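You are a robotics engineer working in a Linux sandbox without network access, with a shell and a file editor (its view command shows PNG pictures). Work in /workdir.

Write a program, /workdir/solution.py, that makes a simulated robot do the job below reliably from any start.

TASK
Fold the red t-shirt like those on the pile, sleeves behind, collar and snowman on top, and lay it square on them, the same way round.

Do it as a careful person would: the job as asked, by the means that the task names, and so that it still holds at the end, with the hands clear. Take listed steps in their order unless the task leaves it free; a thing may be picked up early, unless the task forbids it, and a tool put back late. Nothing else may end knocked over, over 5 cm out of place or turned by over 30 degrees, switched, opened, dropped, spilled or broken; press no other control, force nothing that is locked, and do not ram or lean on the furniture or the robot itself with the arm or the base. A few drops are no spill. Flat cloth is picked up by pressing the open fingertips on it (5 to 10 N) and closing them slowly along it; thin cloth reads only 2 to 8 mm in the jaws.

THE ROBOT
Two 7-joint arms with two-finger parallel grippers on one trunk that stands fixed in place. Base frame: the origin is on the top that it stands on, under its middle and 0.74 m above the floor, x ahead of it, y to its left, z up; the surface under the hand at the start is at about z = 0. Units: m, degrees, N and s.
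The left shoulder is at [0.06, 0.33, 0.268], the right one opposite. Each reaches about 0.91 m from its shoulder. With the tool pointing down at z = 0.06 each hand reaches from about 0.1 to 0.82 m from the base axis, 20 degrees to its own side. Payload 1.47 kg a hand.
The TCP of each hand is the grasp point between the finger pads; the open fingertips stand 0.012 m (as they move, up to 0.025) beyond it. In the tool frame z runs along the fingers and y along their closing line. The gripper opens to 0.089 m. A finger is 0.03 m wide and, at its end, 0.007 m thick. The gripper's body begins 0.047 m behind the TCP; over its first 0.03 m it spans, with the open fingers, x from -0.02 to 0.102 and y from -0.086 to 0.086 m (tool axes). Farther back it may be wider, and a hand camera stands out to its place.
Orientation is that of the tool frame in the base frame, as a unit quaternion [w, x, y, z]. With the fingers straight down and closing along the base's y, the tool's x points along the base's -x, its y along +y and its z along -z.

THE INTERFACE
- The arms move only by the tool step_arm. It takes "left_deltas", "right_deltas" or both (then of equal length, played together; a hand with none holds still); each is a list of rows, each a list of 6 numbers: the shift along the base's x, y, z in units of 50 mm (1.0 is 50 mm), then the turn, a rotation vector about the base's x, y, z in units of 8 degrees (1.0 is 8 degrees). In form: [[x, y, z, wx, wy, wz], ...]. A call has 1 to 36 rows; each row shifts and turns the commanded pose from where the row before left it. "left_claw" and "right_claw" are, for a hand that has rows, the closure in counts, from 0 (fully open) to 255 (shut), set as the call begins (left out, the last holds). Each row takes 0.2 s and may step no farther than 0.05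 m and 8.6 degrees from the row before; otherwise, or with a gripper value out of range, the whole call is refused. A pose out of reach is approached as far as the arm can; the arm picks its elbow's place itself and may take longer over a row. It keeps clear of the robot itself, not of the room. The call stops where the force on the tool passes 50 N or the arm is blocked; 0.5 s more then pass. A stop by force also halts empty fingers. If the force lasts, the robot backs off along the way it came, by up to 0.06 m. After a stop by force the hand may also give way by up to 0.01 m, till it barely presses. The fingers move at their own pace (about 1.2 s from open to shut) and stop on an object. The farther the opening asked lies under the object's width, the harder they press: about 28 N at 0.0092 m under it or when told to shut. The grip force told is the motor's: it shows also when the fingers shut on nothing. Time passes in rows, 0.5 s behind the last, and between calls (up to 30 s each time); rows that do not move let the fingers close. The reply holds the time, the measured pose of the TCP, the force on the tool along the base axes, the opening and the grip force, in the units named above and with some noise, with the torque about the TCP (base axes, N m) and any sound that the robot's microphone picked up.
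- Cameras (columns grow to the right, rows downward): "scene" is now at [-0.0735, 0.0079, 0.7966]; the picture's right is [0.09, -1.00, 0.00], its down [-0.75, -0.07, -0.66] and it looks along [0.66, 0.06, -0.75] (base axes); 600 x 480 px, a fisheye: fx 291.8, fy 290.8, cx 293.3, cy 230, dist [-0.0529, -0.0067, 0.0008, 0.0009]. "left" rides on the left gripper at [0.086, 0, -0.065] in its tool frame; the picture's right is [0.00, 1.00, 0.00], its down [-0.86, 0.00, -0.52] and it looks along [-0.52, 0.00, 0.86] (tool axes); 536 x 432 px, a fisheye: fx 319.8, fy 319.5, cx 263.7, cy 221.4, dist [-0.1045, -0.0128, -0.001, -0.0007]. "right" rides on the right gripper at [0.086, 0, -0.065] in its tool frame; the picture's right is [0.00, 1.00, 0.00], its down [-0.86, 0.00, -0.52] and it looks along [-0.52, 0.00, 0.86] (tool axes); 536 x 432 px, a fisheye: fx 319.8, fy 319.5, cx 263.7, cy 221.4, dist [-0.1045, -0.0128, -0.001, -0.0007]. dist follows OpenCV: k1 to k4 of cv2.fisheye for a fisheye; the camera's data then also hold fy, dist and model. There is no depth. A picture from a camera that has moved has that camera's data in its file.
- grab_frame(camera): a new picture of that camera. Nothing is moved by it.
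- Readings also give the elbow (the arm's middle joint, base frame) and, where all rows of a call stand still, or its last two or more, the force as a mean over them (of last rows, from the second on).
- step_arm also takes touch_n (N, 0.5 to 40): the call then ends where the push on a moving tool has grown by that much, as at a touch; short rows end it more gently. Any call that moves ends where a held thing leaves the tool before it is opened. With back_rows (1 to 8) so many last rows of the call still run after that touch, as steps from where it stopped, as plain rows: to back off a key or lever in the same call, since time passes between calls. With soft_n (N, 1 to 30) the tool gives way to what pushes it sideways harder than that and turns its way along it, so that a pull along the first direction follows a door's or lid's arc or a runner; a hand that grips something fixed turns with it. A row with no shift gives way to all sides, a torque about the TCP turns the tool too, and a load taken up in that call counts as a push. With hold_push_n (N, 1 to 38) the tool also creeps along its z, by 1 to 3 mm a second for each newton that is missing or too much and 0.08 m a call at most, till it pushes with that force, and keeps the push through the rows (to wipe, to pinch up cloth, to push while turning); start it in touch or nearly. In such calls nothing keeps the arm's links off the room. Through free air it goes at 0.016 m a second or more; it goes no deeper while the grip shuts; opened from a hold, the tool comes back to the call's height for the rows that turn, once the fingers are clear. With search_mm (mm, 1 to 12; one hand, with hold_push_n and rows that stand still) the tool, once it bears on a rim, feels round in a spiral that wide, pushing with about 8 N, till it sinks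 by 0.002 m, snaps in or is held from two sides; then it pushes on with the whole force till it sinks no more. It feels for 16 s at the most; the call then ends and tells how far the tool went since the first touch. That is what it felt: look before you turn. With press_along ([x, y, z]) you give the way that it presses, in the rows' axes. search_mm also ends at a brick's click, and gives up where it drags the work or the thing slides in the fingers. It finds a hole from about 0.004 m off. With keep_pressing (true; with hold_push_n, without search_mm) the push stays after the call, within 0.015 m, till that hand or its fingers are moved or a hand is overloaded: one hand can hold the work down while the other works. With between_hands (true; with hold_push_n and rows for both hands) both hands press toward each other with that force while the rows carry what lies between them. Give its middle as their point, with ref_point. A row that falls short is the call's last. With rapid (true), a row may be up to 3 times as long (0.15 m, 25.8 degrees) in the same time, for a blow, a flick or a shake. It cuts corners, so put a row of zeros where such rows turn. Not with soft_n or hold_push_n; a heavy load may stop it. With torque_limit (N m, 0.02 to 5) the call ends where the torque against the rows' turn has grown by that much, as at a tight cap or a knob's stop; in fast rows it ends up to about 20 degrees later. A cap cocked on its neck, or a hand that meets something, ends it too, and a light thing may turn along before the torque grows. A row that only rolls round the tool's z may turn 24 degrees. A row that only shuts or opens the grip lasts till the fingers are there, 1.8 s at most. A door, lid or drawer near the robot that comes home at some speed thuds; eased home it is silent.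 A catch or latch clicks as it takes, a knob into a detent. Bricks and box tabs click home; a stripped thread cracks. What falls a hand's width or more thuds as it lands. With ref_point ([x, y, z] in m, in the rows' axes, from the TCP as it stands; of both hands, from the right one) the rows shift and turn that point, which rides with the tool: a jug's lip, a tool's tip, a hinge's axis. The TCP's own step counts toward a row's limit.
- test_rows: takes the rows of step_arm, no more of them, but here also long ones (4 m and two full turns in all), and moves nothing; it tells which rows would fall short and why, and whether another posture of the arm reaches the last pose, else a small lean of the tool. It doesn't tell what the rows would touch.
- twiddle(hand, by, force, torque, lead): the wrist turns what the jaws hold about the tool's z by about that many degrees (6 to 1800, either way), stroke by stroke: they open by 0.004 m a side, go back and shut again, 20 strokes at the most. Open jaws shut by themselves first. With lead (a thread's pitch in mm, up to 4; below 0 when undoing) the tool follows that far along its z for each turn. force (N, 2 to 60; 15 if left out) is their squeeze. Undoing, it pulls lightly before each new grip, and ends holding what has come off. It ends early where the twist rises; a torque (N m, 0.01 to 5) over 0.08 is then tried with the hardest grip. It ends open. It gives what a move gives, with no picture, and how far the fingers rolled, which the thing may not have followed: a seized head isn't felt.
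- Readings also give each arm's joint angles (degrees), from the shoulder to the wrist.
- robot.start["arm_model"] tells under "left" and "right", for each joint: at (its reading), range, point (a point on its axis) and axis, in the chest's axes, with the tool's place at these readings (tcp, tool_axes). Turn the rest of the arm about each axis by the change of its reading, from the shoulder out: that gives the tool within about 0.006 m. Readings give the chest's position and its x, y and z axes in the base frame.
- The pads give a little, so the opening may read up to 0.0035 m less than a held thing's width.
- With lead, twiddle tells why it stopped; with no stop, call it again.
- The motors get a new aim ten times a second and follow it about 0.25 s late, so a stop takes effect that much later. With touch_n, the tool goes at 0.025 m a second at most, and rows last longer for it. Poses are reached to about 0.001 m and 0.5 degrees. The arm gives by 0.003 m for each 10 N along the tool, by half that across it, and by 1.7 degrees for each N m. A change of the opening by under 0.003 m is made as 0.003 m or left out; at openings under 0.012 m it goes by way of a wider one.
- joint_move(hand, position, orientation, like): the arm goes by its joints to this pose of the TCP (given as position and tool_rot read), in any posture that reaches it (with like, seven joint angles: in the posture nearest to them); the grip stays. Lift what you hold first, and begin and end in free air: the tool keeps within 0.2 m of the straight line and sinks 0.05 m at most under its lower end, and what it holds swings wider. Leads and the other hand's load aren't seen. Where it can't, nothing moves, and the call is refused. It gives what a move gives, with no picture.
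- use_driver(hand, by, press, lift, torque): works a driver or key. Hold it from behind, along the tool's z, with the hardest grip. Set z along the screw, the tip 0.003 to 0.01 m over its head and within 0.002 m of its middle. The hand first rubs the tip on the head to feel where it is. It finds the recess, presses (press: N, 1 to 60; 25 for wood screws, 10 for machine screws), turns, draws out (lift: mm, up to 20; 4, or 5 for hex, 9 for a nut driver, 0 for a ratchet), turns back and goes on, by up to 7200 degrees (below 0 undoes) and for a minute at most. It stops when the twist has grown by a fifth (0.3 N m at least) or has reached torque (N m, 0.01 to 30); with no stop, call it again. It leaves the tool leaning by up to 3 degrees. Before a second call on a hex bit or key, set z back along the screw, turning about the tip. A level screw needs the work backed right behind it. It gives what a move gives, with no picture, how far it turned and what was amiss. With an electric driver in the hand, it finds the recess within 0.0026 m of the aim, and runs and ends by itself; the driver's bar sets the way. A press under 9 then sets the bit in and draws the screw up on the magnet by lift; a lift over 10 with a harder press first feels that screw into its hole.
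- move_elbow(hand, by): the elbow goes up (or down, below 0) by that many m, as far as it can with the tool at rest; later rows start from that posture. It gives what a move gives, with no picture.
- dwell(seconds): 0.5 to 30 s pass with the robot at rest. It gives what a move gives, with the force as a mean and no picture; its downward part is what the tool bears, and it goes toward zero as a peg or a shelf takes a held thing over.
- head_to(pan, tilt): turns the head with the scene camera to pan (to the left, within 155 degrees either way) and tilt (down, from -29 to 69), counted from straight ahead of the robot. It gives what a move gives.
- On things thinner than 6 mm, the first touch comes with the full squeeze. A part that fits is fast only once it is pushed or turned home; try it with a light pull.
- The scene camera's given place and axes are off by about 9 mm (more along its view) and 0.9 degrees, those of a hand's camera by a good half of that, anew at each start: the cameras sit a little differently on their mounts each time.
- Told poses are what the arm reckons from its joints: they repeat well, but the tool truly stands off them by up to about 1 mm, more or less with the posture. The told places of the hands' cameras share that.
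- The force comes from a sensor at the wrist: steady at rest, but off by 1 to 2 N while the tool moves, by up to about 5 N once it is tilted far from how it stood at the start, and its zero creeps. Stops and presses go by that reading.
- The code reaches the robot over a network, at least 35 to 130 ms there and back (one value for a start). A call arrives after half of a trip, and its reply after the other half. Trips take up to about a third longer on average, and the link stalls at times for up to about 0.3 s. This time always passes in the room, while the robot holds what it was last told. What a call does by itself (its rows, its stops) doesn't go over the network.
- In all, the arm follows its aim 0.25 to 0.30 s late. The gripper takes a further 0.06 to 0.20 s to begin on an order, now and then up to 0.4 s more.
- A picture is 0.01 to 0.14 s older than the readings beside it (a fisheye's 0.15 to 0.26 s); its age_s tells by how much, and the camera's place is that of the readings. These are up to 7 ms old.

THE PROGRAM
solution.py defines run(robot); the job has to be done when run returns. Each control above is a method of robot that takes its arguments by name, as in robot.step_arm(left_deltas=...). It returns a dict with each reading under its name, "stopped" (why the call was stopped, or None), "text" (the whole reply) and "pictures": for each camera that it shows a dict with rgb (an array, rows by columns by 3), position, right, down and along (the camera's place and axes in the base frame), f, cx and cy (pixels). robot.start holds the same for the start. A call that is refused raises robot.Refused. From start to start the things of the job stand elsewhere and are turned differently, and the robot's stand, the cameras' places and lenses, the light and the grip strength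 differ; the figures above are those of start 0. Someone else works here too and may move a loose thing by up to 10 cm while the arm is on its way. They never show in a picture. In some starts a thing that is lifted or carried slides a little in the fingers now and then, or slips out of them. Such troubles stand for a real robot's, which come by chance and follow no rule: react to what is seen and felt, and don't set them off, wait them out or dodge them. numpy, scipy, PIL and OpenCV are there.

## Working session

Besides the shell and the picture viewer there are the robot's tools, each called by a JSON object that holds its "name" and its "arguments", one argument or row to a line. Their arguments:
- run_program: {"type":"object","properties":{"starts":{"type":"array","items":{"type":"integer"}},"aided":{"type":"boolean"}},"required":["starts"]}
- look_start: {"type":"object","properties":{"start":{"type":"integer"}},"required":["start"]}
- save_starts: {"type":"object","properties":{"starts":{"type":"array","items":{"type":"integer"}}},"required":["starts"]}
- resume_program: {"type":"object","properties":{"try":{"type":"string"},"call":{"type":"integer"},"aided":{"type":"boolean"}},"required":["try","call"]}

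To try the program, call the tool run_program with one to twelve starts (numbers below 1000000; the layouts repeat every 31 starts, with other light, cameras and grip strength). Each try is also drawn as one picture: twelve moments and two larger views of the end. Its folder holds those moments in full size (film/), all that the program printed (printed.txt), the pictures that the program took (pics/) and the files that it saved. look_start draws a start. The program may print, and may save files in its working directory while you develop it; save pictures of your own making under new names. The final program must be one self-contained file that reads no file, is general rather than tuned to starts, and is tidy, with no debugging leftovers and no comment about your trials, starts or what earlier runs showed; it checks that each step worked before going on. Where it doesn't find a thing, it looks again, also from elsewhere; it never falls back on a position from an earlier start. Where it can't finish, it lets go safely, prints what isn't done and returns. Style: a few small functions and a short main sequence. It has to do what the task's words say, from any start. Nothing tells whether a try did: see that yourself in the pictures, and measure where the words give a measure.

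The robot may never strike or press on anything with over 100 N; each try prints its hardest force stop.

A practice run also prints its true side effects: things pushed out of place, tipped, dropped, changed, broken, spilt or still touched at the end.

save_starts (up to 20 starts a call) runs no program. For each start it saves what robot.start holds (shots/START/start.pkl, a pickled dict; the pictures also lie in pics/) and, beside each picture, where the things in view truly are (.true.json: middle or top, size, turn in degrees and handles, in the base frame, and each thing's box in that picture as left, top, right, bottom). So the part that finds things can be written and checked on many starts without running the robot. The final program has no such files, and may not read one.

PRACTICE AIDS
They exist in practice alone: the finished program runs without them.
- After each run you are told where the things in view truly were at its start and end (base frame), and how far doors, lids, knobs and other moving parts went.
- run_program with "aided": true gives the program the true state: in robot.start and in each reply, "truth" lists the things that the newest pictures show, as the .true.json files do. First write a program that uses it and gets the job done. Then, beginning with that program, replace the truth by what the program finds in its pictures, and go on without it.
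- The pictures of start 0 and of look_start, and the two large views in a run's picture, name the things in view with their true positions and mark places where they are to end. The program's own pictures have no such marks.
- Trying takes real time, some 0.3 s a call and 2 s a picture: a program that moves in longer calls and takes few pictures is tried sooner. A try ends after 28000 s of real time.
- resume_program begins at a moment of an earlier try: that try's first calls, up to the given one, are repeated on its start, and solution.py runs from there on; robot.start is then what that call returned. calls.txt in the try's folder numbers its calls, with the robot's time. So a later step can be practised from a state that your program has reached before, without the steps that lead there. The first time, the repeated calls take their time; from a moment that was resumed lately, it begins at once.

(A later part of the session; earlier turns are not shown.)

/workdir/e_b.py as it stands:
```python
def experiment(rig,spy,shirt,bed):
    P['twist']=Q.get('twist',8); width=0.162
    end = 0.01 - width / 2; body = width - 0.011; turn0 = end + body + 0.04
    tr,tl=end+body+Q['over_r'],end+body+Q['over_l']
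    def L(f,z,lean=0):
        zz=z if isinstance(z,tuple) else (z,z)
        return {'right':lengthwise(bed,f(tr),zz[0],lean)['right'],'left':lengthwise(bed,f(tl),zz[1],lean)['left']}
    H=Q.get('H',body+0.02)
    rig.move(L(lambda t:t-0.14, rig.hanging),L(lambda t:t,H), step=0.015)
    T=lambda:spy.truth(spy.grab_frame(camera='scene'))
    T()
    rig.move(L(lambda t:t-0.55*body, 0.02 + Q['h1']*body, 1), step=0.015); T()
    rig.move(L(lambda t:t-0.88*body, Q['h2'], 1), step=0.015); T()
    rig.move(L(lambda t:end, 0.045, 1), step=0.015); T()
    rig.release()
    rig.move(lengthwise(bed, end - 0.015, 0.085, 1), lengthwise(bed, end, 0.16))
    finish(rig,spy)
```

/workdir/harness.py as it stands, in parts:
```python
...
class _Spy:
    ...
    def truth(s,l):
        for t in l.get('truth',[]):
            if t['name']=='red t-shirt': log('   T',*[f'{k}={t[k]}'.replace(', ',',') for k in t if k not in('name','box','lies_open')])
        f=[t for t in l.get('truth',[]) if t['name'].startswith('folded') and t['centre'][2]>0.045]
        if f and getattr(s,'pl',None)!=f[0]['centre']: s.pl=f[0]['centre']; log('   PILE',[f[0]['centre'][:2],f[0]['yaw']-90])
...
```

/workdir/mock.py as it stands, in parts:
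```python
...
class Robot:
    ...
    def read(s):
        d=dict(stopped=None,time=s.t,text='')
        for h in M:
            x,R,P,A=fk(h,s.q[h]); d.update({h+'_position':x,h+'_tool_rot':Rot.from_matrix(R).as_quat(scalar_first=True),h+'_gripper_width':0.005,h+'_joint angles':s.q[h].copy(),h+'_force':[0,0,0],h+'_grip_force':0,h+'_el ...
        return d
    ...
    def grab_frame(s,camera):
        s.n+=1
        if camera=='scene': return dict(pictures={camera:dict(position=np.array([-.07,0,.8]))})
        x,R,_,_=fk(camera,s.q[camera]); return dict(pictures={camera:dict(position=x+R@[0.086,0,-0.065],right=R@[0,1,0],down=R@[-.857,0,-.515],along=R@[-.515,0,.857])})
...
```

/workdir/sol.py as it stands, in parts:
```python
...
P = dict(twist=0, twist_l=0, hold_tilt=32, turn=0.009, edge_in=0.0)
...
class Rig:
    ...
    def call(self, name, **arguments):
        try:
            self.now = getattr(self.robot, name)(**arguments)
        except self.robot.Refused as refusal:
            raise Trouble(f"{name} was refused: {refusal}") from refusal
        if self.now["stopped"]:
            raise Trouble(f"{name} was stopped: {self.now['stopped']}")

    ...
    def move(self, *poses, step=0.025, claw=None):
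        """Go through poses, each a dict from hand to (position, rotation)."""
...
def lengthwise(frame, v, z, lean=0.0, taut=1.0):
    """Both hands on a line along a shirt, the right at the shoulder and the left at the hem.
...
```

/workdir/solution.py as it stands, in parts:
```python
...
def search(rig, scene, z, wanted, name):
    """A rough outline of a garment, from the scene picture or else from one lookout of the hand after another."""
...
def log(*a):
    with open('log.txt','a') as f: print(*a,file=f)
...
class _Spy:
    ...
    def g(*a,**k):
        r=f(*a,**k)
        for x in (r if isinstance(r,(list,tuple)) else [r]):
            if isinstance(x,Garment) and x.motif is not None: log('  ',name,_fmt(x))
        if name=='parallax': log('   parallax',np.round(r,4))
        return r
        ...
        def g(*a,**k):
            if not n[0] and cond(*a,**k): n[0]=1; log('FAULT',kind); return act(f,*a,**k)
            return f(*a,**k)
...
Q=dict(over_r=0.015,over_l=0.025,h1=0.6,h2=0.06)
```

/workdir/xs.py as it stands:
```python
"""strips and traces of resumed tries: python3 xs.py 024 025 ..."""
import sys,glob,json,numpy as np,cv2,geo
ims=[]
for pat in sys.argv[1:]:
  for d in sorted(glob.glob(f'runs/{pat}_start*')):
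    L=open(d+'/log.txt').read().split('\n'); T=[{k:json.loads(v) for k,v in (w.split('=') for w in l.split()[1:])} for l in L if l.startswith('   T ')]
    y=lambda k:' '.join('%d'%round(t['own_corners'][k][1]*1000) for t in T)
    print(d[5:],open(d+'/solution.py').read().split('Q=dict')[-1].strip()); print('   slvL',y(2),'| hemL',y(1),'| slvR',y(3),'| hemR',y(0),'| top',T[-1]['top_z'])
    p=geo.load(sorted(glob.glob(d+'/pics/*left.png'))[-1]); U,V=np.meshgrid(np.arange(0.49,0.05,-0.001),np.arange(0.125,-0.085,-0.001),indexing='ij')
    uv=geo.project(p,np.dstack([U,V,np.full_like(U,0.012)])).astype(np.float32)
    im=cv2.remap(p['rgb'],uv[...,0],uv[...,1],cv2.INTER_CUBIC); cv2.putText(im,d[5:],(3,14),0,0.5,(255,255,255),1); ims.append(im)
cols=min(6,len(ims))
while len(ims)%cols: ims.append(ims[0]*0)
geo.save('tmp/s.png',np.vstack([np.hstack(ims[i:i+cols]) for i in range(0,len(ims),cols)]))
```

{"name": "resume_program", "arguments": {
  "try": "022_start35",
  "call": 32,
  "aided": true
}}

```text
start 35: the program ran to its end; ended at 81 s after 16 calls; force stops 0; side effects: none; picture: runs/025_start35/film.png
truly, at the start (base frame, m): red t-shirt middle [0.255, -0.03, 0.002], its own corners (two of the hem, then the upper outer ends) [[0.473, -0.163, 0.002], [0.446, 0.137, 0.003], [0.134, 0.19, 0.003], [0.174, -0.269, 0.003]], the middle of its top edge [0.076, -0.046, 0.002], 100% lying open; folded red t-shirt middle [0.309, 0.38, 0.051], turned 96.0 degrees; folded red t-shirt middle [0.309, 0.384, 0.03], turned 97.0 degrees; folded red t-shirt middle [0.304, 0.377, 0.01], turned 94.0 degrees; yarn peg middle [0.253, -0.52, 0.065], turned 90.0 degrees
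truly, at the end (base frame, m): red t-shirt middle [0.269, 0.009, 0.008], its own corners (two of the hem, then the upper outer ends) [[0.469, -0.035, 0.002], [0.469, 0.044, 0.002], [0.194, 0.005, 0.001], [0.179, 0.055, 0.01]], the middle of its top edge [0.092, 0.005, 0.002], 54% lying open; yarn peg middle [0.253, -0.52, 0.065], turned 90.0 degrees; yarn peg middle [0.197, -0.52, 0.065], turned 90.0 degrees; yarn peg middle [0.253, -0.575, 0.065], turned 90.0 degrees; yarn peg middle [0.197, -0.575, 0.065], turned 90.0 degrees; peg block middle [0.225, -0.59, 0.015], turned 90.0 degrees; swift arm middle [0.37, -0.63, 0.008], turned 90.0 degrees
c=[0.268, 0.013] yaw=-0.1 L=0.385 W=0.161 span=0.173 rag=0.009 motif=[-0.076, -0.011] top=0.012
```

```bash
cd /workdir; ls runs | tail -3; python3 xs.py 023 024 025
```

```text
023_start33
024_start33
025_start35
023_start33 """Fold the red t-shirt and lay it square on the pile.

The shirt is lifted by its right fold line and laid down in a Z, which leaves both sides and sleeves beneath it.
The strip that remains is lifted by its middle and laid on the pile with the collar half on top.
"""
from contextlib import suppress
from dataclasses import dataclass, replace

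import cv2
import numpy as np
from scipy import ndimage
from scipy.spatial.transform import Rotation

HANDS = ("left", "right")
SHOULDER = {"left": np.array([0.06, 0.33, 0.268]), "right": np.array([0.06, -0.33, 0.268])}
UPPER_ARM, FOREARM, WRIST_REACH = 0.298, 0.351, 0.63
FINGERTIP = 0.025  # the shut fingertips stand this far beyond the TCP
CAMERA_IN_TOOL = np.array([0.086, 0.0, -0.065])
CAMERA_AXES = ("right", "down", "along")
CELL = 0.001
TABLE = np.stack(np.meshgrid(np.arange(-0.08, 0.6, CELL), np.arange(-0.5, 0.65, CELL), indexing="ij"), -1)
LOOKOUTS = np.array([[0.3, 0.0], [0.33, 0.3], [0.33, 0.42], [0.35, -0.12]])
BED = np.array([0.272, 0.012])  # where both hands reach all of the shirt
FLARE = 0.012  # a strip grows this much wider when it is folded in half
ROUNDS = 8
P = dict(twist=0, twist_l=0, hold_tilt=32, turn=0.009, edge_in=0.0)


class Trouble(Exception):
    """A step did not work."""


# ---------------------------------------------------------------- geometry

@dataclass
class Garment:
    """An outline seen from above; u runs from the collar to the hem or fold, v to the left of that."""
    centre: np.ndarray
    yaw: float
    length: float = 0.0
    width: float = 0.0
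    span: float = 0.0
    ragged: float = 0.0
    motif: np.ndarray = None
    top: float = 0.0

    def at(self, u, v, z=0.0):
        c, s = np.cos(np.radians(self.yaw)), np.sin(np.radians(self.yaw))
        return np.array([self.centre[0] + c * u - s * v, self.centre[1] + s * u + c * v, z])

    def local(self, points):
        c, s = np.cos(np.radians(self.yaw)), np.sin(np.radians(self.yaw))
        return (np.asarray(points)[..., :2] - self.centre) @ np.array([[c, -s], [s, c]])


def wrap(angle):
    return (angle + 180) % 360 - 180


def tool(heading, tilt=0.0, roll=0.0):
    """Fingers down, camera side toward heading; tilt points them that way, roll to the left of it."""
    return Rotation.from_euler("ZXY", [heading, roll, -tilt], degrees=True) * Rotation.from_euler("X", 180, degrees=True)


def by_tips(point, rotation):
    """The pose that puts the shut fingertips on a point."""
    return point - rotation.apply([0, 0, FINGERTIP]), rotation


def wrist(hand, pose):
    """The wrist's place, seen from the shoulder, at a pose of the tool."""
    along = pose[1].apply([0, 0, 1])
    gap = pose[0] - 0.247 * along - SHOULDER[hand]
    across = gap - (gap @ along) * along
    return gap - 0.076 * across / np.linalg.norm(across)


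def elbow_up(hand, pose):
    """Rough joint angles for a pose, with the elbow right above the line from shoulder to wrist."""
    sign, (x, y, z), side = -1 if hand == "left" else 1, wrist(hand, pose), pose[1].apply([1, 0, 0])
    reach = np.linalg.norm([x, y, z])
    bearing, heading, rise, lift, bend = np.degrees([
        np.arctan2(y, x), np.arctan2(side[1], side[0]), np.arcsin(z / reach),
        np.arccos(np.clip((UPPER_ARM ** 2 + reach ** 2 - FOREARM ** 2) / (2 * UPPER_ARM * reach), -1, 1)),
        np.arccos(np.clip((UPPER_ARM ** 2 + FOREARM ** 2 - reach ** 2) / (2 * UPPER_ARM * FOREARM), -1, 1))])
    shoulder, elbow = 80 - rise - lift, 203 - bend
    return np.array([sign * bearing, shoulder, 0, elbow, 0, 180 - shoulder - elbow, wrap(sign * (bearing - heading))]).tolist()


# ---------------------------------------------------------------- seeing

def from_above(picture, z):
    """The red, green and blue of a fisheye picture at every cell of the table, raised to height z."""
    rays = np.dstack([TABLE, np.full(TABLE.shape[:2], z)]) - picture["position"]
    x, y, depth = (rays @ picture[axis] for axis in CAMERA_AXES)
    radius = np.hypot(x, y) + 1e-9
    angle = np.arctan2(radius, depth)
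    bent = np.where(angle < 1.3, angle * (1 + np.polyval([*picture["dist"][::-1], 0], angle ** 2)), 9.0)
    column, row = picture["cx"] + picture["f"] * bent * x / radius, picture["cy"] + picture["fy"] * bent * y / radius
    view = cv2.remap(picture["rgb"], column.astype(np.float32), row.astype(np.float32), cv2.INTER_LINEAR)
    return cv2.GaussianBlur(view.astype(np.float32), (0, 0), 1).transpose(2, 0, 1)


def is_red(r, g, b):
    return ndimage.binary_opening((r > 1.45 * g) & (r > 1.3 * b) & (r > 25), iterations=2)


def outline(points, motif, yaw):
    """Fit a mirror axis to the points of a garment, starting from a rough yaw."""
    shape = Garment(points.mean(axis=0), yaw, motif=motif)
    for _ in range(4):
        u, v = shape.local(points).T
        stations = np.linspace(u.min() + 0.2 * np.ptp(u), u.max() - 0.08 * np.ptp(u), 30)
        cuts = [v[np.abs(u - station) < 2 * CELL] for station in stations]
        low, high = np.array([(cut.min(), cut.max()) for cut in cuts]).T
        width = np.median((high - low)[15:])
        plain = np.abs(high - low - width) <= max(0.01, np.median(np.abs(high - low - width)))
        slope, offset = np.polyfit(stations[plain], (low + high)[plain] / 2, 1)
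        far = np.median([u[np.abs(v - k * width) < 2 * CELL].max(initial=0) for k in np.linspace(-0.3, 0.3, 7)])
        shape = replace(shape, centre=shape.at((u.min() + far) / 2, offset)[:2], length=far - u.min(),
                        yaw=wrap(shape.yaw + np.degrees(np.arctan(slope))), width=width, span=np.ptp(v),
                        ragged=np.abs(v).max() - width / 2)
    return shape


def garments(picture, z):
    """Every red garment with a snowman on top, taken to lie at height z."""
    r, g, b = from_above(picture, z)
    red = is_red(r, g, b)
    labels = ndimage.label(red)[0]
    found = []
    for label in 1 + np.flatnonzero(np.bincount(labels.ravel())[1:] * CELL ** 2 > 0.01):
        body = ndimage.binary_fill_holes(labels == label)
        holes, count = ndimage.label(body & ~red)
        if not count:
            continue
        snowman = ndimage.binary_fill_holes(holes == 1 + np.bincount(holes.ravel())[1:].argmax())
        earmuffs = snowman & (g > 1.15 * r) & (g > 1.1 * b)
        if snowman.sum() * CELL ** 2 < 0.002 or earmuffs.sum() < 10:
            continue
        motif = TABLE[snowman].mean(axis=0)
        axis = np.linalg.eigh(np.cov(TABLE[snowman].T))[1][:, 1]
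        axis *= np.sign(axis @ (motif - TABLE[earmuffs].mean(axis=0)))
        found.append(replace(outline(TABLE[body], motif, np.degrees(np.arctan2(axis[1], axis[0]))), top=z))
    return found


def nearest(picture, z, place):
    found = [shape for shape in garments(picture, z) if np.linalg.norm(shape.centre - place) < 0.14]
    if not found:
        raise Trouble("no shirt with a snowman where one was expected")
    return min(found, key=lambda shape: np.linalg.norm(shape.centre - place))


def parallax(pictures, z, place, leeway):
    """The shift of the camera, along the columns of leeway(picture), that makes all views agree on the snowman's place."""
    motifs = [nearest(picture, z, place).motif for picture in pictures]
    terms = []
    for picture, motif in zip(pictures, motifs):
        slope, shifts = (motif - picture["position"][:2]) / (z - picture["position"][2]), leeway(picture)
        terms.append(np.c_[np.eye(2), np.outer(slope, shifts[2]) - shifts[:2]])
    fit = np.linalg.lstsq(np.vstack(terms), np.concatenate(motifs), rcond=None)[0]
    if np.abs(np.vstack(terms) @ fit - np.concatenate(motifs)).max() > 0.005 or np.abs(fit[2:]).max() > 0.05:
        raise Trouble("the views of a shirt disagree")
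    return fit[2:]


def camera_axes(picture):
    return np.array([picture[axis] for axis in CAMERA_AXES]).T


# ---------------------------------------------------------------- moving

class Rig:
    """The robot with its latest readings."""

    def __init__(self, robot):
        self.robot, self.now = robot, robot.start
        self.camera_error = np.zeros(3)
        self.hanging = 0.0  # the length of cloth below the fingers

    def call(self, name, **arguments):
        try:
            self.now = getattr(self.robot, name)(**arguments)
        except self.robot.Refused as refusal:
            raise Trouble(f"{name} was refused: {refusal}") from refusal
        if self.now["stopped"]:
            raise Trouble(f"{name} was stopped: {self.now['stopped']}")

    def pose(self, hand):
        return np.array(self.now[hand + "_position"]), Rotation.from_quat(self.now[hand + "_tool_rot"], scalar_first=True)

    def picture(self, camera):
        picture = self.robot.grab_frame(camera=camera)["pictures"][camera]
        if camera == "left":
            picture["position"] = picture["position"] + camera_axes(picture) @ self.camera_error
        return picture

    def move(self, *poses, step=0.025, claw=None):
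        """Go through poses, each a dict from hand to (position, rotation)."""
        last = {hand: self.pose(hand) for hand in poses[0]}
        rows = {hand: [] for hand in last}
        for pose in poses:
            legs = {hand: (pose[hand][0] - last[hand][0], (pose[hand][1] * last[hand][1].inv()).as_rotvec(degrees=True))
                    for hand in last}
            count = 1 + int(max(max(np.linalg.norm(a) / step, np.linalg.norm(b) / 8) for a, b in legs.values()))
            for hand, (shift, turn) in legs.items():
                rows[hand] += [(np.r_[shift / 0.05, turn / 8] / count).tolist()] * count
            last = pose
        claws = {} if claw is None else {hand + "_claw": claw for hand in rows}
        for first in range(0, len(next(iter(rows.values()))), 36):
            self.call("step_arm", **{hand + "_deltas": rows[hand][first:first + 36] for hand in rows}, **claws)
        if max(np.linalg.norm(self.pose(hand)[0] - last[hand][0]) for hand in last) > 0.015:
            raise Trouble("a hand fell short of its aim")

    def stay(self, rows, claw=None, **options):
        claws = {} if claw is None else {hand + "_claw": claw for hand in HANDS}
        self.call("step_arm", **{hand + "_deltas": [[0] * 6] * rows for hand in HANDS}, **claws, **options)

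    def swing(self, hand, pose):
        """Go by the joints to a pose in free air, with the elbow up and so clear of the wall behind."""
        self.call("joint_move", hand=hand, position=pose[0].tolist(),
                  orientation=pose[1].as_quat(scalar_first=True).tolist(), like=elbow_up(hand, pose))

    def pinch(self, hanging):
        """Press the open fingertips of both hands on the cloth and shut them along it."""
        self.stay(7, hold_push_n=7, press_along=[0, 0, -1])
        self.stay(1, claw=255, hold_push_n=7, press_along=[0, 0, -1])
        self.check_hold()
        self.hanging = hanging

    def check_hold(self):
        if min(self.now[hand + "_gripper_width"] for hand in HANDS) < 0.0015:
            raise Trouble("a hand holds no cloth")

    def release(self):
        self.hanging = 0.0
        self.stay(1, claw=170)


def park(rig):
    """Take both hands out of the scene camera's view of the table, and open them."""
    rig.swing("right", (np.array([0.36, -0.3, 0.27]), tool(0)))
    rig.swing("left", (np.array([0.42, 0.08, 0.33]), tool(90)))
    rig.stay(1, claw=0)


def let_go(rig):
    """Lay whatever hangs from the hands face up on the table, open them and rise."""
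    poses = {hand: rig.pose(hand) for hand in HANDS}
    middle = (poses["left"][0] + poses["right"][0]) / 2
    if rig.hanging and middle[2] > 0.06:
        way = np.cross(poses["left"][1].apply([1, 0, 0]), [0, 0, 1])[:2]
        way, high = way / np.linalg.norm(way) * rig.hanging, max(middle[2], rig.hanging + 0.05)
        stations = [*middle[:2], high], [*(BED - 0.5 * way), high], [*(BED - 0.5 * way), rig.hanging], [*(BED + 0.4 * way), 0.05]
        with suppress(Trouble):
            rig.move(*({hand: (poses[hand][0] - middle + station, poses[hand][1]) for hand in HANDS} for station in stations))
    with suppress(Trouble):
        rig.release()
    with suppress(Trouble):
        rig.move({hand: (np.maximum(rig.pose(hand)[0], [-1, -1, 0.18]), rig.pose(hand)[1]) for hand in HANDS})


# ---------------------------------------------------------------- looking

def look_down(rig, place, height, heading=90, roll=0):
    """A picture by the left hand's camera from above a place."""
    rotation = tool(heading, 20, roll)
    rig.swing("left", (np.r_[place, height] - rotation.apply(CAMERA_IN_TOOL), rotation))
    rig.call("dwell", seconds=0.5)
    return rig.picture("left")


def search(rig, scene, z, wanted, name):
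    """A rough outline of a garment, from the scene picture or else from one lookout of the hand after another."""
    for lookout in (None, *LOOKOUTS):
        picture = scene if lookout is None else look_down(rig, lookout, 0.46, roll=15)
        for shape in filter(wanted, garments(picture, z)):
            return shape
    raise Trouble(f"the {name} was not found")


def calibrate(rig, scene):
    """Learn how far the hand's camera sits from its told place, from three views of the flat shirt; give its outline."""
    place = search(rig, scene, 0.003, lambda shape: shape.length > 0.3, "shirt").centre
    views = (-90, 0), (90, 0.16), (90, 0)
    pictures = [look_down(rig, place + [0, shift], 0.48, heading) for heading, shift in views]
    rig.camera_error += parallax(pictures, 0.003, place, camera_axes)
    return nearest(rig.picture("left"), 0.003, place)


def measure_pile(rig, place, top=0.05):
    """The pile's outline and height, from two views."""
    pictures = [look_down(rig, place + shift, 0.44, roll=20) for shift in ([0.06, -0.09], [0.05, 0.04])]
    top -= parallax(pictures, top, place, lambda picture: np.eye(3)[:, 2:])[0]
    return replace(nearest(pictures[1], top - 0.008, place), top=top)


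def find_pile(rig, scene):
    rough = search(rig, scene, 0.05, lambda shape: shape.length < 0.3 and np.linalg.norm(shape.centre - BED) > 0.12, "pile")
    return measure_pile(rig, rough.centre)


def find_shirt(rig, scene, pile):
    rough = search(rig, scene, 0.003, lambda shape: np.linalg.norm(shape.centre - pile.centre) > 0.12, "shirt")
    return nearest(look_down(rig, rough.centre, 0.48), 0.003 if rough.span > 0.3 else 0.012, rough.centre)


def check_unmoved(rig, scene, *shapes):
    """Make sure that no table shows now where the earlier scene picture had these garments."""
    picture = rig.picture("scene")
    for shape in shapes:
        near = (np.abs(shape.local(TABLE)) < [shape.length / 2 + 0.04, shape.span / 2 + 0.04]).all(axis=-1)
        before, (r, _, b) = from_above(scene, shape.top), from_above(picture, shape.top)
        cloth = is_red(*before)
        table_r, _, table_b = np.median(before[:, near & ~cloth], axis=1)
        bared = near & cloth & (b * table_r > 0.87 * table_b * r) & (b > 0.4 * table_b)
        if ndimage.binary_opening(bared, iterations=2).sum() * CELL ** 2 > 0.0006:
            raise Trouble("the shirt or the pile has been moved")


def sides_are_neat(shirt, pile, leeway):
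    """Whether the shirt is a straight strip of the right width with the snowman in its middle."""
    return max(abs(shirt.width + FLARE - pile.span), shirt.ragged, abs(shirt.local(shirt.motif)[1])) < leeway


def report(rig, pile):
    """Compare the outline of the grown pile with the one that it had."""
    stack = measure_pile(rig, pile.centre, pile.top)
    if stack.top < pile.top + 0.01:
        raise Trouble("the pile has not grown")
    excess = max(stack.length - pile.length, stack.span - pile.span, abs(stack.local(stack.motif)[1]))
    if excess > 0.025:
        print(f"Not done: the shirt lies folded on the pile, but is out of square by {100 * excess:.1f} cm.")
    else:
        print("Done: the shirt lies folded on the pile.")


# ---------------------------------------------------------------- folding

def lengthwise(frame, v, z, lean=0.0, taut=1.0):
    """Both hands on a line along a shirt, the right at the shoulder and the left at the hem.

    taut spreads them, so that the cloth hangs flat; lean turns the fingers toward the cloth that trails them.
    """
    shoulder, hem = 0.045 - frame.length / 2, frame.length / 2 - 0.025 + 0.003 * taut
    return {"right": (frame.at(shoulder, v, z), tool(frame.yaw + P["twist"] * taut, -15, 12 * lean)),
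            "left": (frame.at(hem, v, z), tool(frame.yaw + P["twist_l"] * taut, 10 * taut, 30 * lean))}


def crosswise(frame, u, z, roll=0.0, tilt=None):
    """The fingertips of both hands on a line across a strip; the right hand rolls less where its reach demands it."""
    tilt = tilt or P["hold_tilt"]
    side = max(0.08, frame.width / 2)
    left = by_tips(frame.at(u, side - 0.021, z), tool(frame.yaw + 90, -5, roll))
    for eased in np.arange(roll, -31, -1.0):
        right = by_tips(frame.at(u, 0.026 - side, z - 0.002), tool(frame.yaw + 90, tilt, eased))
        if np.linalg.norm(wrist("right", right)) < WRIST_REACH:
            return {"left": left, "right": right}
    raise Trouble("the pile is out of the right hand's reach")


def lift_by_side(rig, scene, shirt, crease):
    """Pinch the shirt at both ends of its right fold line and raise it."""
    for hand in HANDS:
        rig.swing(hand, lengthwise(shirt, crease, 0.14, taut=0)[hand])
    rig.move(lengthwise(shirt, crease, 0.034, taut=0), claw=135)
    check_unmoved(rig, scene, shirt)
    rig.pinch(shirt.span / 2 - crease)
    rig.move(lengthwise(shirt, crease, 0.05, taut=0), lengthwise(shirt, crease + 0.03, 0.12))
    rig.check_hold()


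def lay_in_z(rig, bed, width):
    """Lay the left side down going left, then the body over it going right, drawing the right side in beneath."""
    end = 0.01 - width / 2
    body = width - 0.011 + P["turn"] - 0.009
    turn = end + body + 0.04
    rig.move(lengthwise(bed, -0.02, 0.25), lengthwise(bed, turn - 0.15, rig.hanging + 0.03))
    rig.check_hold()
    rig.move(lengthwise(bed, turn - 0.14, rig.hanging), lengthwise(bed, turn, body + 0.02), step=0.015)
    rig.move(lengthwise(bed, turn - 0.55 * body, 0.02 + 0.72 * body, 1), lengthwise(bed, turn - 0.88 * body, 0.07, 1),
             lengthwise(bed, end, 0.045, 1), step=0.015)
    rig.check_hold()
    rig.release()
    rig.move(lengthwise(bed, end - 0.015, 0.085, 1), lengthwise(bed, end, 0.16))


def fold_sides(rig, scene, shirt, flat, pile):
    """Fold both sides under, afresh if they are folded already."""
    width = pile.span - FLARE
    spine = shirt.at(0, shirt.local(shirt.motif)[1])[:2]
    lift_by_side(rig, scene, replace(flat, centre=spine, yaw=shirt.yaw), -width / 2 - 0.001 + (P["edge_in"] if shirt.span < 0.3 else 0))
    lay_in_z(rig, replace(flat, centre=np.minimum(BED, [1, pile.centre[1] - 0.27]), yaw=0.0), width)


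def lift_by_fold(rig, scene, shirt, pile):
    """Pinch a strip across its middle, or a shirt folded in half at that fold, and raise it above the pile's top."""
    fold = 0.008 if shirt.length > 1.4 * pile.length else shirt.length / 2
    rig.swing("left", (shirt.at(fold, 0.12, 0.16), tool(shirt.yaw + 90, -5)))
    rig.swing("right", crosswise(shirt, fold, 0.137, tilt=10)["right"])
    rig.move(crosswise(shirt, fold, 0.075, tilt=18), crosswise(shirt, fold, 0.015, tilt=18), claw=120)
    check_unmoved(rig, scene, shirt, pile)
    rig.pinch(shirt.length / 2 + fold)
    # Tilting the right hand further once it has the cloth keeps the side beneath it from swinging out.
    rig.move(crosswise(shirt, fold, 0.025, tilt=18), crosswise(shirt, fold, 0.095),
             crosswise(shirt, fold, pile.top + rig.hanging - 0.013), step=0.02)
    rig.check_hold()


def lay_on_pile(rig, scene, shirt, pile):
    """Set the hanging ends on the pile's collar edge and lower the fold in an arc to the opposite edge."""
    def between(share):
        return replace(shirt, centre=shirt.centre + share * (pile.centre - shirt.centre),
                       yaw=shirt.yaw + share * wrap(pile.yaw - shirt.yaw))

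    goal, high = between(1), pile.top + rig.hanging - 0.003
    start, end = -pile.length / 2 - 0.0155, pile.length / 2 - 0.018
    arc = [crosswise(goal, start + (end - 0.045 - start) * np.sin(a), pile.top + 0.03 + 0.136 * np.cos(a), 55 - 20 * np.sin(a))
           for a in np.radians([20, 40, 60, 85])] + [crosswise(goal, end, pile.top + 0.025, 35)]
    rig.move(crosswise(between(0.4), 0, high, 28), crosswise(between(0.8), start / 2, high, 55), crosswise(goal, start, high, 55))
    rig.check_hold()
    check_unmoved(rig, scene, pile)
    rig.move(crosswise(goal, start, pile.top + 0.161, 55), step=0.012)
    rig.move(*arc, step=0.012)
    rig.check_hold()
    rig.release()
    rig.move(crosswise(goal, end + 0.02, pile.top + 0.065, 35), crosswise(goal, end + 0.005, pile.top + 0.125, 20), step=0.02)
    rig.move({"right": (np.array([0.35, -0.05, 0.25]), tool(90, 20))}, step=0.04)


def run(robot):
    """In each round, look at the shirt and the pile and take the step that the shirt's shape calls for."""
    rig, flat = Rig(robot), None
    for turn in range(ROUNDS):
        try:
            rig.call("head_to", pan=10, tilt=65)
            park(rig)
            scene = rig.picture("scene")
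            flat = flat or calibrate(rig, scene)
            pile = find_pile(rig, scene)
            shirt = find_shirt(rig, scene, pile)
            if shirt.length > 0.85 * flat.length and not sides_are_neat(shirt, pile, leeway=0.008 + 0.002 * turn):
                fold_sides(rig, scene, shirt, flat, pile)
            elif shirt.span < pile.span + 0.04:
                lift_by_fold(rig, scene, shirt, pile)
                lay_on_pile(rig, scene, shirt, pile)
                park(rig)
                return report(rig, pile)
            else:
                raise Trouble("the shirt lies crumpled")
        except Trouble as trouble:
            print("Trouble:", trouble)
            let_go(rig)
    print("Not done: the shirt does not lie folded on the pile.")


# ================= development harness =================
import time as _time
def log(*a):
    with open('log.txt','a') as f: print(*a,file=f)
def _fmt(g):
    return f"c={np.round(g.centre,3).tolist()} yaw={g.yaw:.1f} L={g.length:.3f} W={g.width:.3f} span={g.span:.3f} rag={g.ragged:.3f} motif={np.round(g.local(g.motif),3).tolist()} top={g.top:.3f}"
class _Spy:
    def __init__(s,r): s.r=r; s.start=r.start; s.Refused=r.Refused; s.n=0; s.snap=False; s.seen=set()
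    def truth(s,l):
        for t in l.get('truth',[]):
            if t['name']=='red t-shirt': log('   T',*[f'{k}={t[k]}'.replace(', ',',') for k in t if k not in('name','box','lies_open')])
        f=[t for t in l.get('truth',[]) if t['name'].startswith('folded') and t['centre'][2]>0.045]
        if f and getattr(s,'pl',None)!=f[0]['centre']: s.pl=f[0]['centre']; log('   PILE',[f[0]['centre'][:2],f[0]['yaw']-90])
    def __getattr__(s,name):
        def f(**k):
            s.n+=1
            try: l=getattr(s.r,name)(**k)
            except s.Refused as e: log(s.n,name,'REFUSED',e); raise
            if name=='test_rows': log(s.n,name,l['text']); return l
            if name not in('grab_frame','dwell'):
                log(s.n,name,'t=%.1f'%l['time'],l['stopped'] or '',*[f"| {h[0]} {np.round(l[h+'_position'],3).tolist()} Fx{l[h+'_force'][0]} Fz{l[h+'_force'][2]} w{l[h+'_gripper_width']} g{l[h+'_grip_force']} q{np.round(l[h+'_joint angles']).astype(int).tolist()}".replace(', ',',') for h in HANDS])
                for ln in l['text'].split('\n'):
                    if (':' not in ln or 'hardest' in ln or 'short' in ln or 'row' in ln) and ln not in s.seen: log('    !',ln); s.seen.add(ln)
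            if s.snap and name=='step_arm' and max(l[h+'_gripper_width'] for h in HANDS)<0.035:
                for c in s.snap: s.n+=1; m=s.r.grab_frame(camera=c)
                s.truth(m)
            return l
        return f
def _trace(name):
    f=globals()[name]
    def g(*a,**k):
        r=f(*a,**k)
        for x in (r if isinstance(r,(list,tuple)) else [r]):
            if isinstance(x,Garment) and x.motif is not None: log('  ',name,_fmt(x))
        if name=='parallax': log('   parallax',np.round(r,4))
        return r
    globals()[name]=g
_run=run
def run(robot):
    t=_time.time(); spy=_Spy(robot)
    key=tuple(robot.start['head pan, tilt'])
    v=dict(COMMON,**VARIANTS.get(KEYS.get(key),{})); log('variant',v)
    spy.snap=v.pop('snap',False)
    for k,x in v.items():
        if 'P' in globals() and k in P: P[k]=x
        else: globals()[k]=x
    for n in TRACE:
        if n in globals(): _trace(n)
    faults(globals().get('FAULT'))
    if globals().get('NOREDO'): globals()['sides_are_neat']=lambda s,*a,**k:s.span<0.22
    try: _run(spy)
    except Exception as e:
        import traceback; log(traceback.format_exc()); print('CRASH',repr(e)[:100]); return
    if 'truth' in robot.start: after(spy)
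    spy.truth(robot.grab_frame(camera='scene'))
    log('real',round(_time.time()-t))

def after(spy):
    try:
        rig=Rig(spy); rig.now=spy.dwell(seconds=0.5)
        c=np.array(spy.pl[:2]); rig.swing('right',(np.r_[c+[0,-0.24],0.2],tool(90,55))); rig.move({'right':(np.r_[c+[0,-0.2],0.06],tool(90,60))}); rig.picture('right')
    except Exception as e: log('after',e)

def faults(kind):
    G=globals(); n=[0]
    def once(name,cond,act):
        f=G[name]
        def g(*a,**k):
            if not n[0] and cond(*a,**k): n[0]=1; log('FAULT',kind); return act(f,*a,**k)
            return f(*a,**k)
        G[name]=g
    def boom(*a,**k): raise Trouble('forced')
    if kind=='redo': once('sides_are_neat',lambda s,*a,**k:s.span<0.3,lambda *a,**k:False)
    if kind=='hover': once('check_unmoved',lambda rig,*a:rig.hanging>0,boom)
    if kind=='strip': once('check_unmoved',lambda rig,sc,*a:len(a)==2,boom)
    if kind=='flat': once('check_unmoved',lambda *a:True,boom)
    if kind in('hang','slipl','slipr'):
        def act(f,rig,bed,w):
            rig.move(lengthwise(bed,-0.02,0.25))
            if kind!='hang':
                h='left' if kind=='slipl' else 'right'
                rig.call('step_arm',**{h+'_deltas':[[0]*6],h+'_claw':200}); rig.call('step_arm',**{h+'_deltas':[[0]*6],h+'_claw':255})
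            boom()
        once('lay_in_z',lambda *a:True,act)

def _frames(rig):
    r,l=rig.pose('right')[0],rig.pose('left')[0]
    yaw=np.degrees(np.arctan2(l[1]-r[1],l[0]-r[0])); L=np.linalg.norm((l-r)[:2])+0.07
    g=Garment(np.zeros(2),yaw,L,0.3,0.472)
    g.centre=r[:2]-g.at(0.045-L/2,-0.082)[:2]
    return g,replace(g,centre=BED.copy(),yaw=0.0)
def run(robot):
    spy=_Spy(robot); rig=Rig(spy); rig.now=robot.start
    shirt,bed=_frames(rig); rig.hanging=0.236+0.082
    rig.call('dwell',seconds=0.5)
    experiment(rig,spy,shirt,bed)
def finish(rig,spy):
    rig.swing("right", (np.array([0.36, -0.3, 0.27]), tool(0)))
    p=look_down(rig,BED,0.48); spy.truth(spy.grab_frame(camera='right')); s=nearest(p,0.012,BED); print(_fmt(s)); log('   nearest',_fmt(s))
def experiment(rig,spy,shirt,bed):
    P['twist']=8; spy.snap=['right','scene']; crease=-0.082; width=0.162
    rig.move(lengthwise(shirt, crease, 0.05, taut=0), lengthwise(shirt, crease + 0.03, 0.12))
    end = 0.01 - width / 2; body = width - 0.011; turn = end + body + 0.04
    rig.move(lengthwise(bed, -0.02, 0.25)); rig.move(lengthwise(bed, turn - 0.15, rig.hanging + 0.03))
    rig.move(lengthwise(bed, turn - 0.14, rig.hanging),lengthwise(bed, turn-0.07, (rig.hanging+body + 0.02)/2), step=0.015)
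    rig.move(lengthwise(bed, turn, body + 0.02), step=0.015)
    rig.move(lengthwise(bed, turn - 0.55 * body, 0.02 + 0.72 * body, 1), step=0.015)
    rig.move(lengthwise(bed, turn - 0.88 * body, 0.07, 1),lengthwise(bed, end, 0.045, 1), step=0.015)
    spy.snap=False
    rig.release()
    rig.move(lengthwise(bed, end - 0.015, 0.085, 1), lengthwise(bed, end, 0.16))
    finish(rig,spy)
   slvL 156 98 0 2 2 2 -31 -31 | hemL 100 -6 -27 62 64 64 48 45 | slvR -152 -31 -46 34 108 105 63 63 | hemR -61 -16 -28 53 122 63 -11 -13 | top 0.024
024_start33 (over_r=0.015,over_l=0.025,h1=0.6,h2=0.06)
   slvL -7 -7 -8 -29 -30 | hemL 51 49 48 26 22 | slvR 78 78 70 45 45 | hemR 108 48 19 -11 -14 | top 0.026
025_start35 (over_r=0.015,over_l=0.025,h1=0.6,h2=0.06)
   slvL 19 19 12 5 5 | hemL 55 56 56 46 44 | slvR 77 75 65 54 55 | hemR 104 38 0 -33 -35 | top 0.031
```

View /workdir/tmp/s.png

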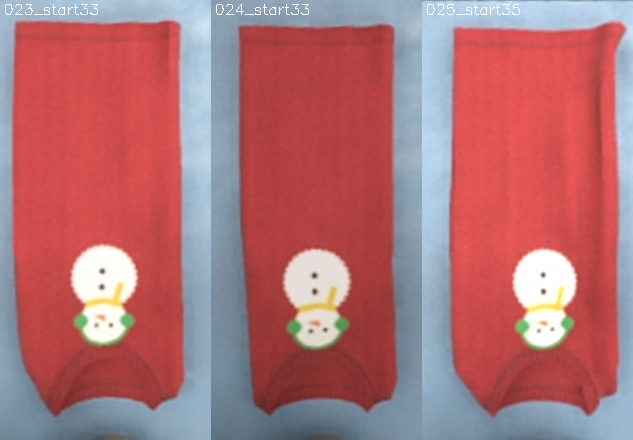

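```bash
cd /workdir && sed -i "s/open(d+'\/solution.py').read().split('Q=dict')\[-1\].strip())/open(d+'\/solution.py').read().strip().split('\\\\n')[-1][6:150])/" xs.py && python3 xs.py 024 | cut -c1-200; python3 - <<'E'
import glob,re
for d in sorted(glob.glob('runs/022_start*')):
    L=open(d+'/log.txt').read().split('\n'); S=[l for l in L if 'step_arm' in l]
    t=[float(re.search(r't=([\d.]+)',l).group(1)) for l in S]
    f=lambda l:re.findall(r'\[([-\d.,]+)\] Fx\S+ Fz(\S+) w(\S+) g(\S+)',l)
    st=[l for l in L if 'top=0.012' in l][0]; fl=[l for l in L if 'top=0.003' in l][-1]
    print(d[-2:],'dt %.1f %.1f'%(t[2]-t[1],t[3]-t[2]),[' '.join(x[1:]) for x in f(S[2])],[' '.join(x[1:]) for x in f(S[3])],st.split('motif=')[1][:16],fl.split('nearest')[1][:26],fl.split('motif=')[1][:16])
E
```

```text
024_start33 (over_r=0.015,over_l=0.025,h1=0.6,h2=0.06)
   slvL -7 -7 -8 -29 -30 | hemL 51 49 48 26 22 | slvR 78 78 70 45 45 | hemR 108 48 19 -11 -14 | top 0.026
32 dt 2.8 2.6 ['6.6 0.0425 1.0', '5.8 0.042 0.4'] ['6.3 0.0041 27.7', '6.8 0.0036 28.1'] [-0.08, -0.001]   c=[0.263, 0.021] yaw=5.4  [-0.08, 0.0] top
33 dt 2.2 2.4 ['7.4 0.042 1.1', '6.2 0.042 0.2'] ['7.3 0.004 25.5', '8.3 0.0035 26.3'] [-0.077, -0.001]  c=[0.262, -0.028] yaw=5.0 [-0.079, -0.0] t
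34 dt 2.3 2.5 ['7.3 0.042 1.1', '6.7 0.0425 1.3'] ['6.9 0.004 27.7', '7.8 0.0045 27.6'] [-0.079, 0.003]   c=[0.262, -0.03] yaw=4.8  [-0.079, -0.0] t
35 dt 2.4 5.7 ['7.1 0.0424 0.6', '6.6 0.0416 0.7'] ['6.3 0.0039 27.9', '6.4 0.006 2.5'] [-0.076, -0.01]   c=[0.259, -0.028] yaw=4.9 [-0.078, -0.0] t
36 dt 2.2 5.5 ['7.5 0.0415 1.2', '6.8 0.042 0.5'] ['7.1 0.0036 28.0', '5.7 0.004 9.3'] [-0.078, 0.002]   c=[0.262, -0.031] yaw=5.0 [-0.078, -0.0] t
37 dt 2.3 5.6 ['6.8 0.0415 0.7', '7.4 0.0425 0.5'] ['7.0 0.0036 28.3', '8.1 0.0043 9.0'] [-0.08, 0.001] t  c=[0.262, -0.03] yaw=4.8  [-0.079, -0.0] t
38 dt 2.4 2.4 ['7.3 0.0419 0.6', '5.0 0.0416 0.6'] ['6.7 0.0045 27.9', '10.9 0.0035 27.4'] [-0.078, 0.002]   c=[0.26, -0.029] yaw=5.0  [-0.079, -0.0] t
39 dt 2.4 2.8 ['7.2 0.0424 1.3', '6.7 0.0416 0.5'] ['7.5 0.004 27.6', '6.7 0.0036 27.4'] [-0.078, -0.004]  c=[0.262, -0.03] yaw=5.2  [-0.079, -0.0] t
40 dt 2.3 5.6 ['7.1 0.042 0.6', '6.5 0.042 0.3'] ['7.1 0.004 27.7', '7.8 0.0044 8.8'] [-0.08, 0.002] t  c=[0.261, -0.03] yaw=5.0  [-0.079, -0.0] t
41 dt 2.4 5.6 ['7.2 0.042 0.5', '6.2 0.0425 0.3'] ['5.7 0.0036 27.8', '8.5 0.0041 10.2'] [-0.079, 0.0] to  c=[0.262, -0.03] yaw=5.0  [-0.079, -0.0] t
42 dt 2.2 2.6 ['6.8 0.0416 1.0', '6.4 0.0424 0.9'] ['7.2 0.0039 28.1', '8.5 0.0036 28.4'] [-0.079, -0.0] t  c=[0.261, -0.03] yaw=4.9  [-0.079, -0.0] t
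43 dt 2.2 2.6 ['7.6 0.042 1.1', '6.6 0.042 0.8'] ['7.4 0.0044 27.9', '6.1 0.004 27.5'] [-0.079, 0.003]   c=[0.262, -0.03] yaw=4.9  [-0.079, -0.0] t
```

```bash
cd /workdir && cat > e_c.py <<'E'
def experiment(rig,spy,shirt,bed):
    P['twist']=8; crease=-0.082
    def T(): spy.truth(spy.grab_frame(camera='left')); spy.grab_frame(camera='right')
    T(); rig.call('dwell',seconds=2); T()
    rig.move(lengthwise(shirt, crease, 0.05, taut=0)); T()
    rig.move(lengthwise(shirt, crease + 0.03, 0.12)); T()
    rig.move(lengthwise(bed, -0.02, 0.25), lengthwise(bed, -0.02, 0.348)); T()
E
sh bx.sh e_c.py ""
```

```text
(no output)
```

{"name": "resume_program", "arguments": {
  "try": "022_start35",
  "call": 30,
  "aided": true
}}

```text
start 35: the program ran to its end; ended at 67 s after 15 calls; force stops 0; side effects: tee is still touched; picture: runs/026_start35/film.png
truly, at the start (base frame, m): red t-shirt middle [0.255, -0.03, 0.002], its own corners (two of the hem, then the upper outer ends) [[0.473, -0.163, 0.002], [0.446, 0.137, 0.003], [0.134, 0.19, 0.003], [0.174, -0.269, 0.003]], the middle of its top edge [0.076, -0.046, 0.002], 100% lying open; folded red t-shirt middle [0.309, 0.38, 0.051], turned 96.0 degrees; folded red t-shirt middle [0.309, 0.384, 0.03], turned 97.0 degrees; folded red t-shirt middle [0.304, 0.377, 0.01], turned 94.0 degrees; yarn peg middle [0.253, -0.52, 0.065], turned 90.0 degrees
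truly, at the end (base frame, m): red t-shirt middle [0.274, -0.005, 0.232], its own corners (two of the hem, then the upper outer ends) [[0.481, -0.02, 0.296], [0.478, -0.01, 0.123], [0.179, 0.035, 0.04], [0.184, -0.039, 0.197]], the middle of its top edge [0.093, -0.006, 0.26], 16% lying open
```

```bash
cd /workdir && d=$(ls -d runs/*_start35 | tail -1); sed 's/centre.*own_corners/own/; s/ q\[[^]]*\]//g' $d/log.txt | cut -c1-170; python3 - $d <<'E'
import sys,glob,cv2,numpy as np
d=sys.argv[1]
cv2.imwrite('tmp/m.png',np.vstack([np.hstack([cv2.imread(f)[100:400,145:385] for f in sorted(glob.glob(d+f'/pics/*{c}.png'))[-5:]]) for c in('left','right')]))
E
```

```text
   T own=[[0.473,-0.141,0.002],[0.452,0.115,0.002],[0.141,0.173,0.003],[0.169,-0.252,0.003]] neck=[0.079,-0.063,0.002]
   T own=[[0.473,-0.141,0.002],[0.452,0.115,0.002],[0.141,0.173,0.003],[0.169,-0.252,0.003]] neck=[0.079,-0.063,0.002]
7 step_arm t=61.5  | l [0.438,-0.094,0.045] Fx0.0 Fz0.2 w0.0039 g28.0 | r [0.114,-0.121,0.048] Fx-0.3 Fz-0.3 w0.0036 g27.6
   T own=[[0.472,-0.132,0.004],[0.453,0.111,0.002],[0.141,0.169,0.002],[0.173,-0.248,0.002]] neck=[0.079,-0.067,0.002]
10 step_arm t=63.2  | l [0.439,-0.066,0.12] Fx-1.4 Fz0.1 w0.0039 g28.1 | r [0.112,-0.092,0.12] Fx1.3 Fz-0.7 w0.0036 g27.6
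   T own=[[0.472,-0.065,0.068],[0.456,0.096,0.002],[0.145,0.154,0.003],[0.18,-0.154,0.001]] neck=[0.082,-0.064,0.039]
13 step_arm t=66.4  | l [0.448,-0.008,0.348] Fx-1.2 Fz-0.2 w0.0039 g27.5 | r [0.12,-0.008,0.348] Fx0.7 Fz-0.3 w0.0036 g27.5
   T own=[[0.481,-0.02,0.295],[0.478,-0.009,0.123],[0.179,0.037,0.04],[0.184,-0.036,0.197]] neck=[0.093,-0.005,0.26]
```

View /workdir/tmp/m.png

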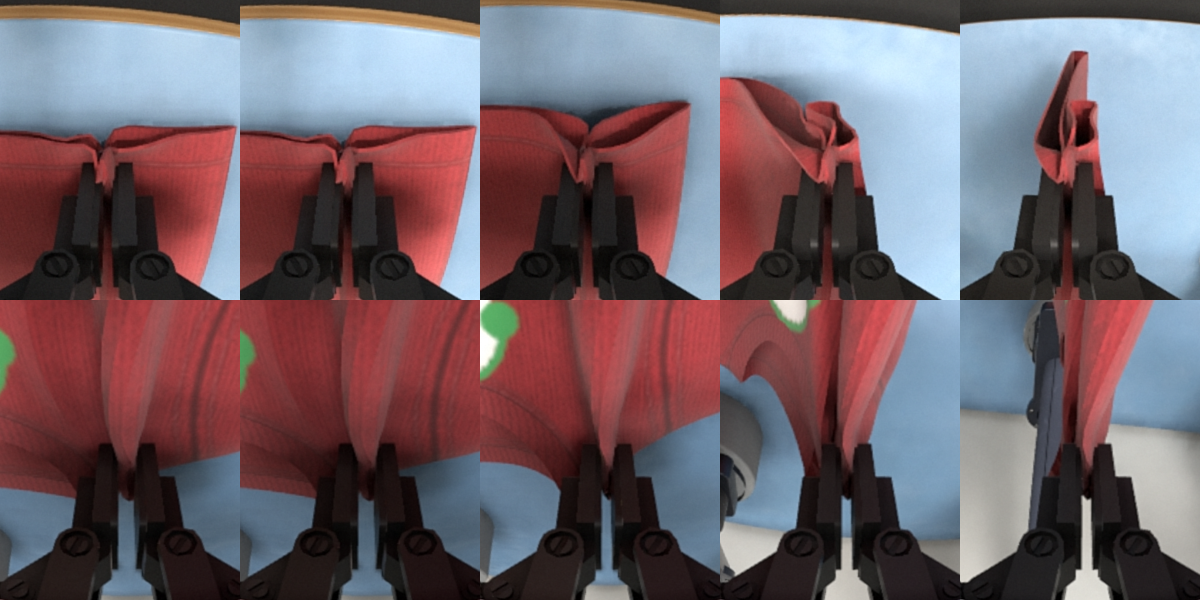

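```bash
cd /workdir && python3 - <<'E'
s=open('e_b.py').read()
s=s.replace("rig.move(L(lambda t:t-0.14, rig.hanging),L(lambda t:t,H), step=0.015)","rig.move(L(lambda t:t-Q['run']-0.01,rig.hanging+0.03)); rig.move(L(lambda t:t-Q['run'], rig.hanging),L(lambda t:t,H), step=0.015)")
open('e_b.py','w').write(s)
E
sh bx.sh e_b.py "run=0.21,over_r=0.035,over_l=0.04,h1=0.64,h2=0.065,H=0.168"
```

```text
(no output)
```

{"name": "resume_program", "arguments": {
  "try": "022_start33",
  "call": 32,
  "aided": true
}}

```text
start 33: the program ran to its end; ended at 75 s after 17 calls; force stops 0; side effects: none; picture: runs/027_start33/film.png
truly, at the start (base frame, m): red t-shirt middle [0.255, -0.03, 0.002], its own corners (two of the hem, then the upper outer ends) [[0.473, -0.163, 0.002], [0.446, 0.137, 0.003], [0.134, 0.19, 0.003], [0.174, -0.269, 0.003]], the middle of its top edge [0.076, -0.046, 0.002], 100% lying open; folded red t-shirt middle [0.281, 0.327, 0.051], turned 79.0 degrees; folded red t-shirt middle [0.284, 0.334, 0.03], turned 80.0 degrees; yarn peg middle [0.253, -0.52, 0.065], turned 90.0 degrees; folded red t-shirt middle [0.278, 0.329, 0.01], turned 78.0 degrees; yarn peg middle [0.253, -0.575, 0.065], turned 90.0 degrees; yarn peg middle [0.197, -0.52, 0.065], turned 90.0 degrees; swift arm middle [0.37, -0.63, 0.008], turned 90.0 degrees; yarn peg middle [0.197, -0.575, 0.065], turned 90.0 degrees
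truly, at the end (base frame, m): red t-shirt middle [0.264, -0.001, 0.007], its own corners (two of the hem, then the upper outer ends) [[0.462, -0.012, 0.002], [0.464, -0.002, 0.002], [0.187, -0.089, 0.002], [0.163, 0.052, 0.005]], the middle of its top edge [0.087, 0.006, 0.002], 47% lying open; yarn peg middle [0.253, -0.52, 0.065], turned 90.0 degrees; yarn peg middle [0.197, -0.52, 0.065], turned 90.0 degrees; yarn peg middle [0.253, -0.575, 0.065], turned 90.0 degrees; yarn peg middle [0.197, -0.575, 0.065], turned 90.0 degrees; peg block middle [0.225, -0.59, 0.015], turned 90.0 degrees; swift arm middle [0.37, -0.63, 0.008], turned 90.0 degrees
c=[0.273, 0.014] yaw=1.3 L=0.385 W=0.143 span=0.166 rag=0.020 motif=[-0.08, 0.008] top=0.012
```

{"name": "resume_program", "arguments": {
  "try": "022_start35",
  "call": 32,
  "aided": true
}}

```text
start 35: the program ran to its end; ended at 83 s after 17 calls; force stops 0; side effects: none; picture: runs/028_start35/film.png
truly, at the start (base frame, m): red t-shirt middle [0.255, -0.03, 0.002], its own corners (two of the hem, then the upper outer ends) [[0.473, -0.163, 0.002], [0.446, 0.137, 0.003], [0.134, 0.19, 0.003], [0.174, -0.269, 0.003]], the middle of its top edge [0.076, -0.046, 0.002], 100% lying open; folded red t-shirt middle [0.309, 0.38, 0.051], turned 96.0 degrees; folded red t-shirt middle [0.309, 0.384, 0.03], turned 97.0 degrees; folded red t-shirt middle [0.304, 0.377, 0.01], turned 94.0 degrees; yarn peg middle [0.253, -0.52, 0.065], turned 90.0 degrees
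truly, at the end (base frame, m): red t-shirt middle [0.27, 0.001, 0.008], its own corners (two of the hem, then the upper outer ends) [[0.47, -0.036, 0.002], [0.472, 0.018, 0.001], [0.184, -0.076, 0.001], [0.181, 0.055, 0.005]], the middle of its top edge [0.092, 0.007, 0.002], 48% lying open; yarn peg middle [0.253, -0.52, 0.065], turned 90.0 degrees; yarn peg middle [0.197, -0.52, 0.065], turned 90.0 degrees; yarn peg middle [0.253, -0.575, 0.065], turned 90.0 degrees; yarn peg middle [0.197, -0.575, 0.065], turned 90.0 degrees; peg block middle [0.225, -0.59, 0.015], turned 90.0 degrees; swift arm middle [0.37, -0.63, 0.008], turned 90.0 degrees
c=[0.267, 0.005] yaw=1.7 L=0.386 W=0.149 span=0.160 rag=0.009 motif=[-0.076, 0.004] top=0.012
```

```bash
cd /workdir; python3 xs.py 027 028 | cut -c1-200
```

```text
027_start33 (run=0.21,over_r=0.035,over_l=0.04,h1=0.64,h2=0.065,H=0.168)
   slvL -59 -59 -59 -90 -89 | hemL 35 35 35 3 -2 | slvR 86 85 85 52 52 | hemR 119 58 30 -11 -12 | top 0.024
028_start35 (run=0.21,over_r=0.035,over_l=0.04,h1=0.64,h2=0.065,H=0.168)
   slvL -39 -39 -41 -76 -76 | hemL 39 40 40 19 18 | slvR 93 92 90 55 55 | hemR 120 52 9 -33 -36 | top 0.03
```

View /workdir/tmp/s.png

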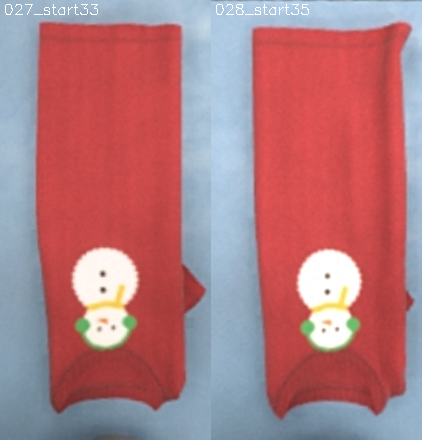

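```bash
cd /workdir && sh bx.sh e_b.py "run=0.185,over_r=0.045,over_l=0.045,h1=0.72,h2=0.07,H=0.188,twist=0"
```

```text
(no output)
```

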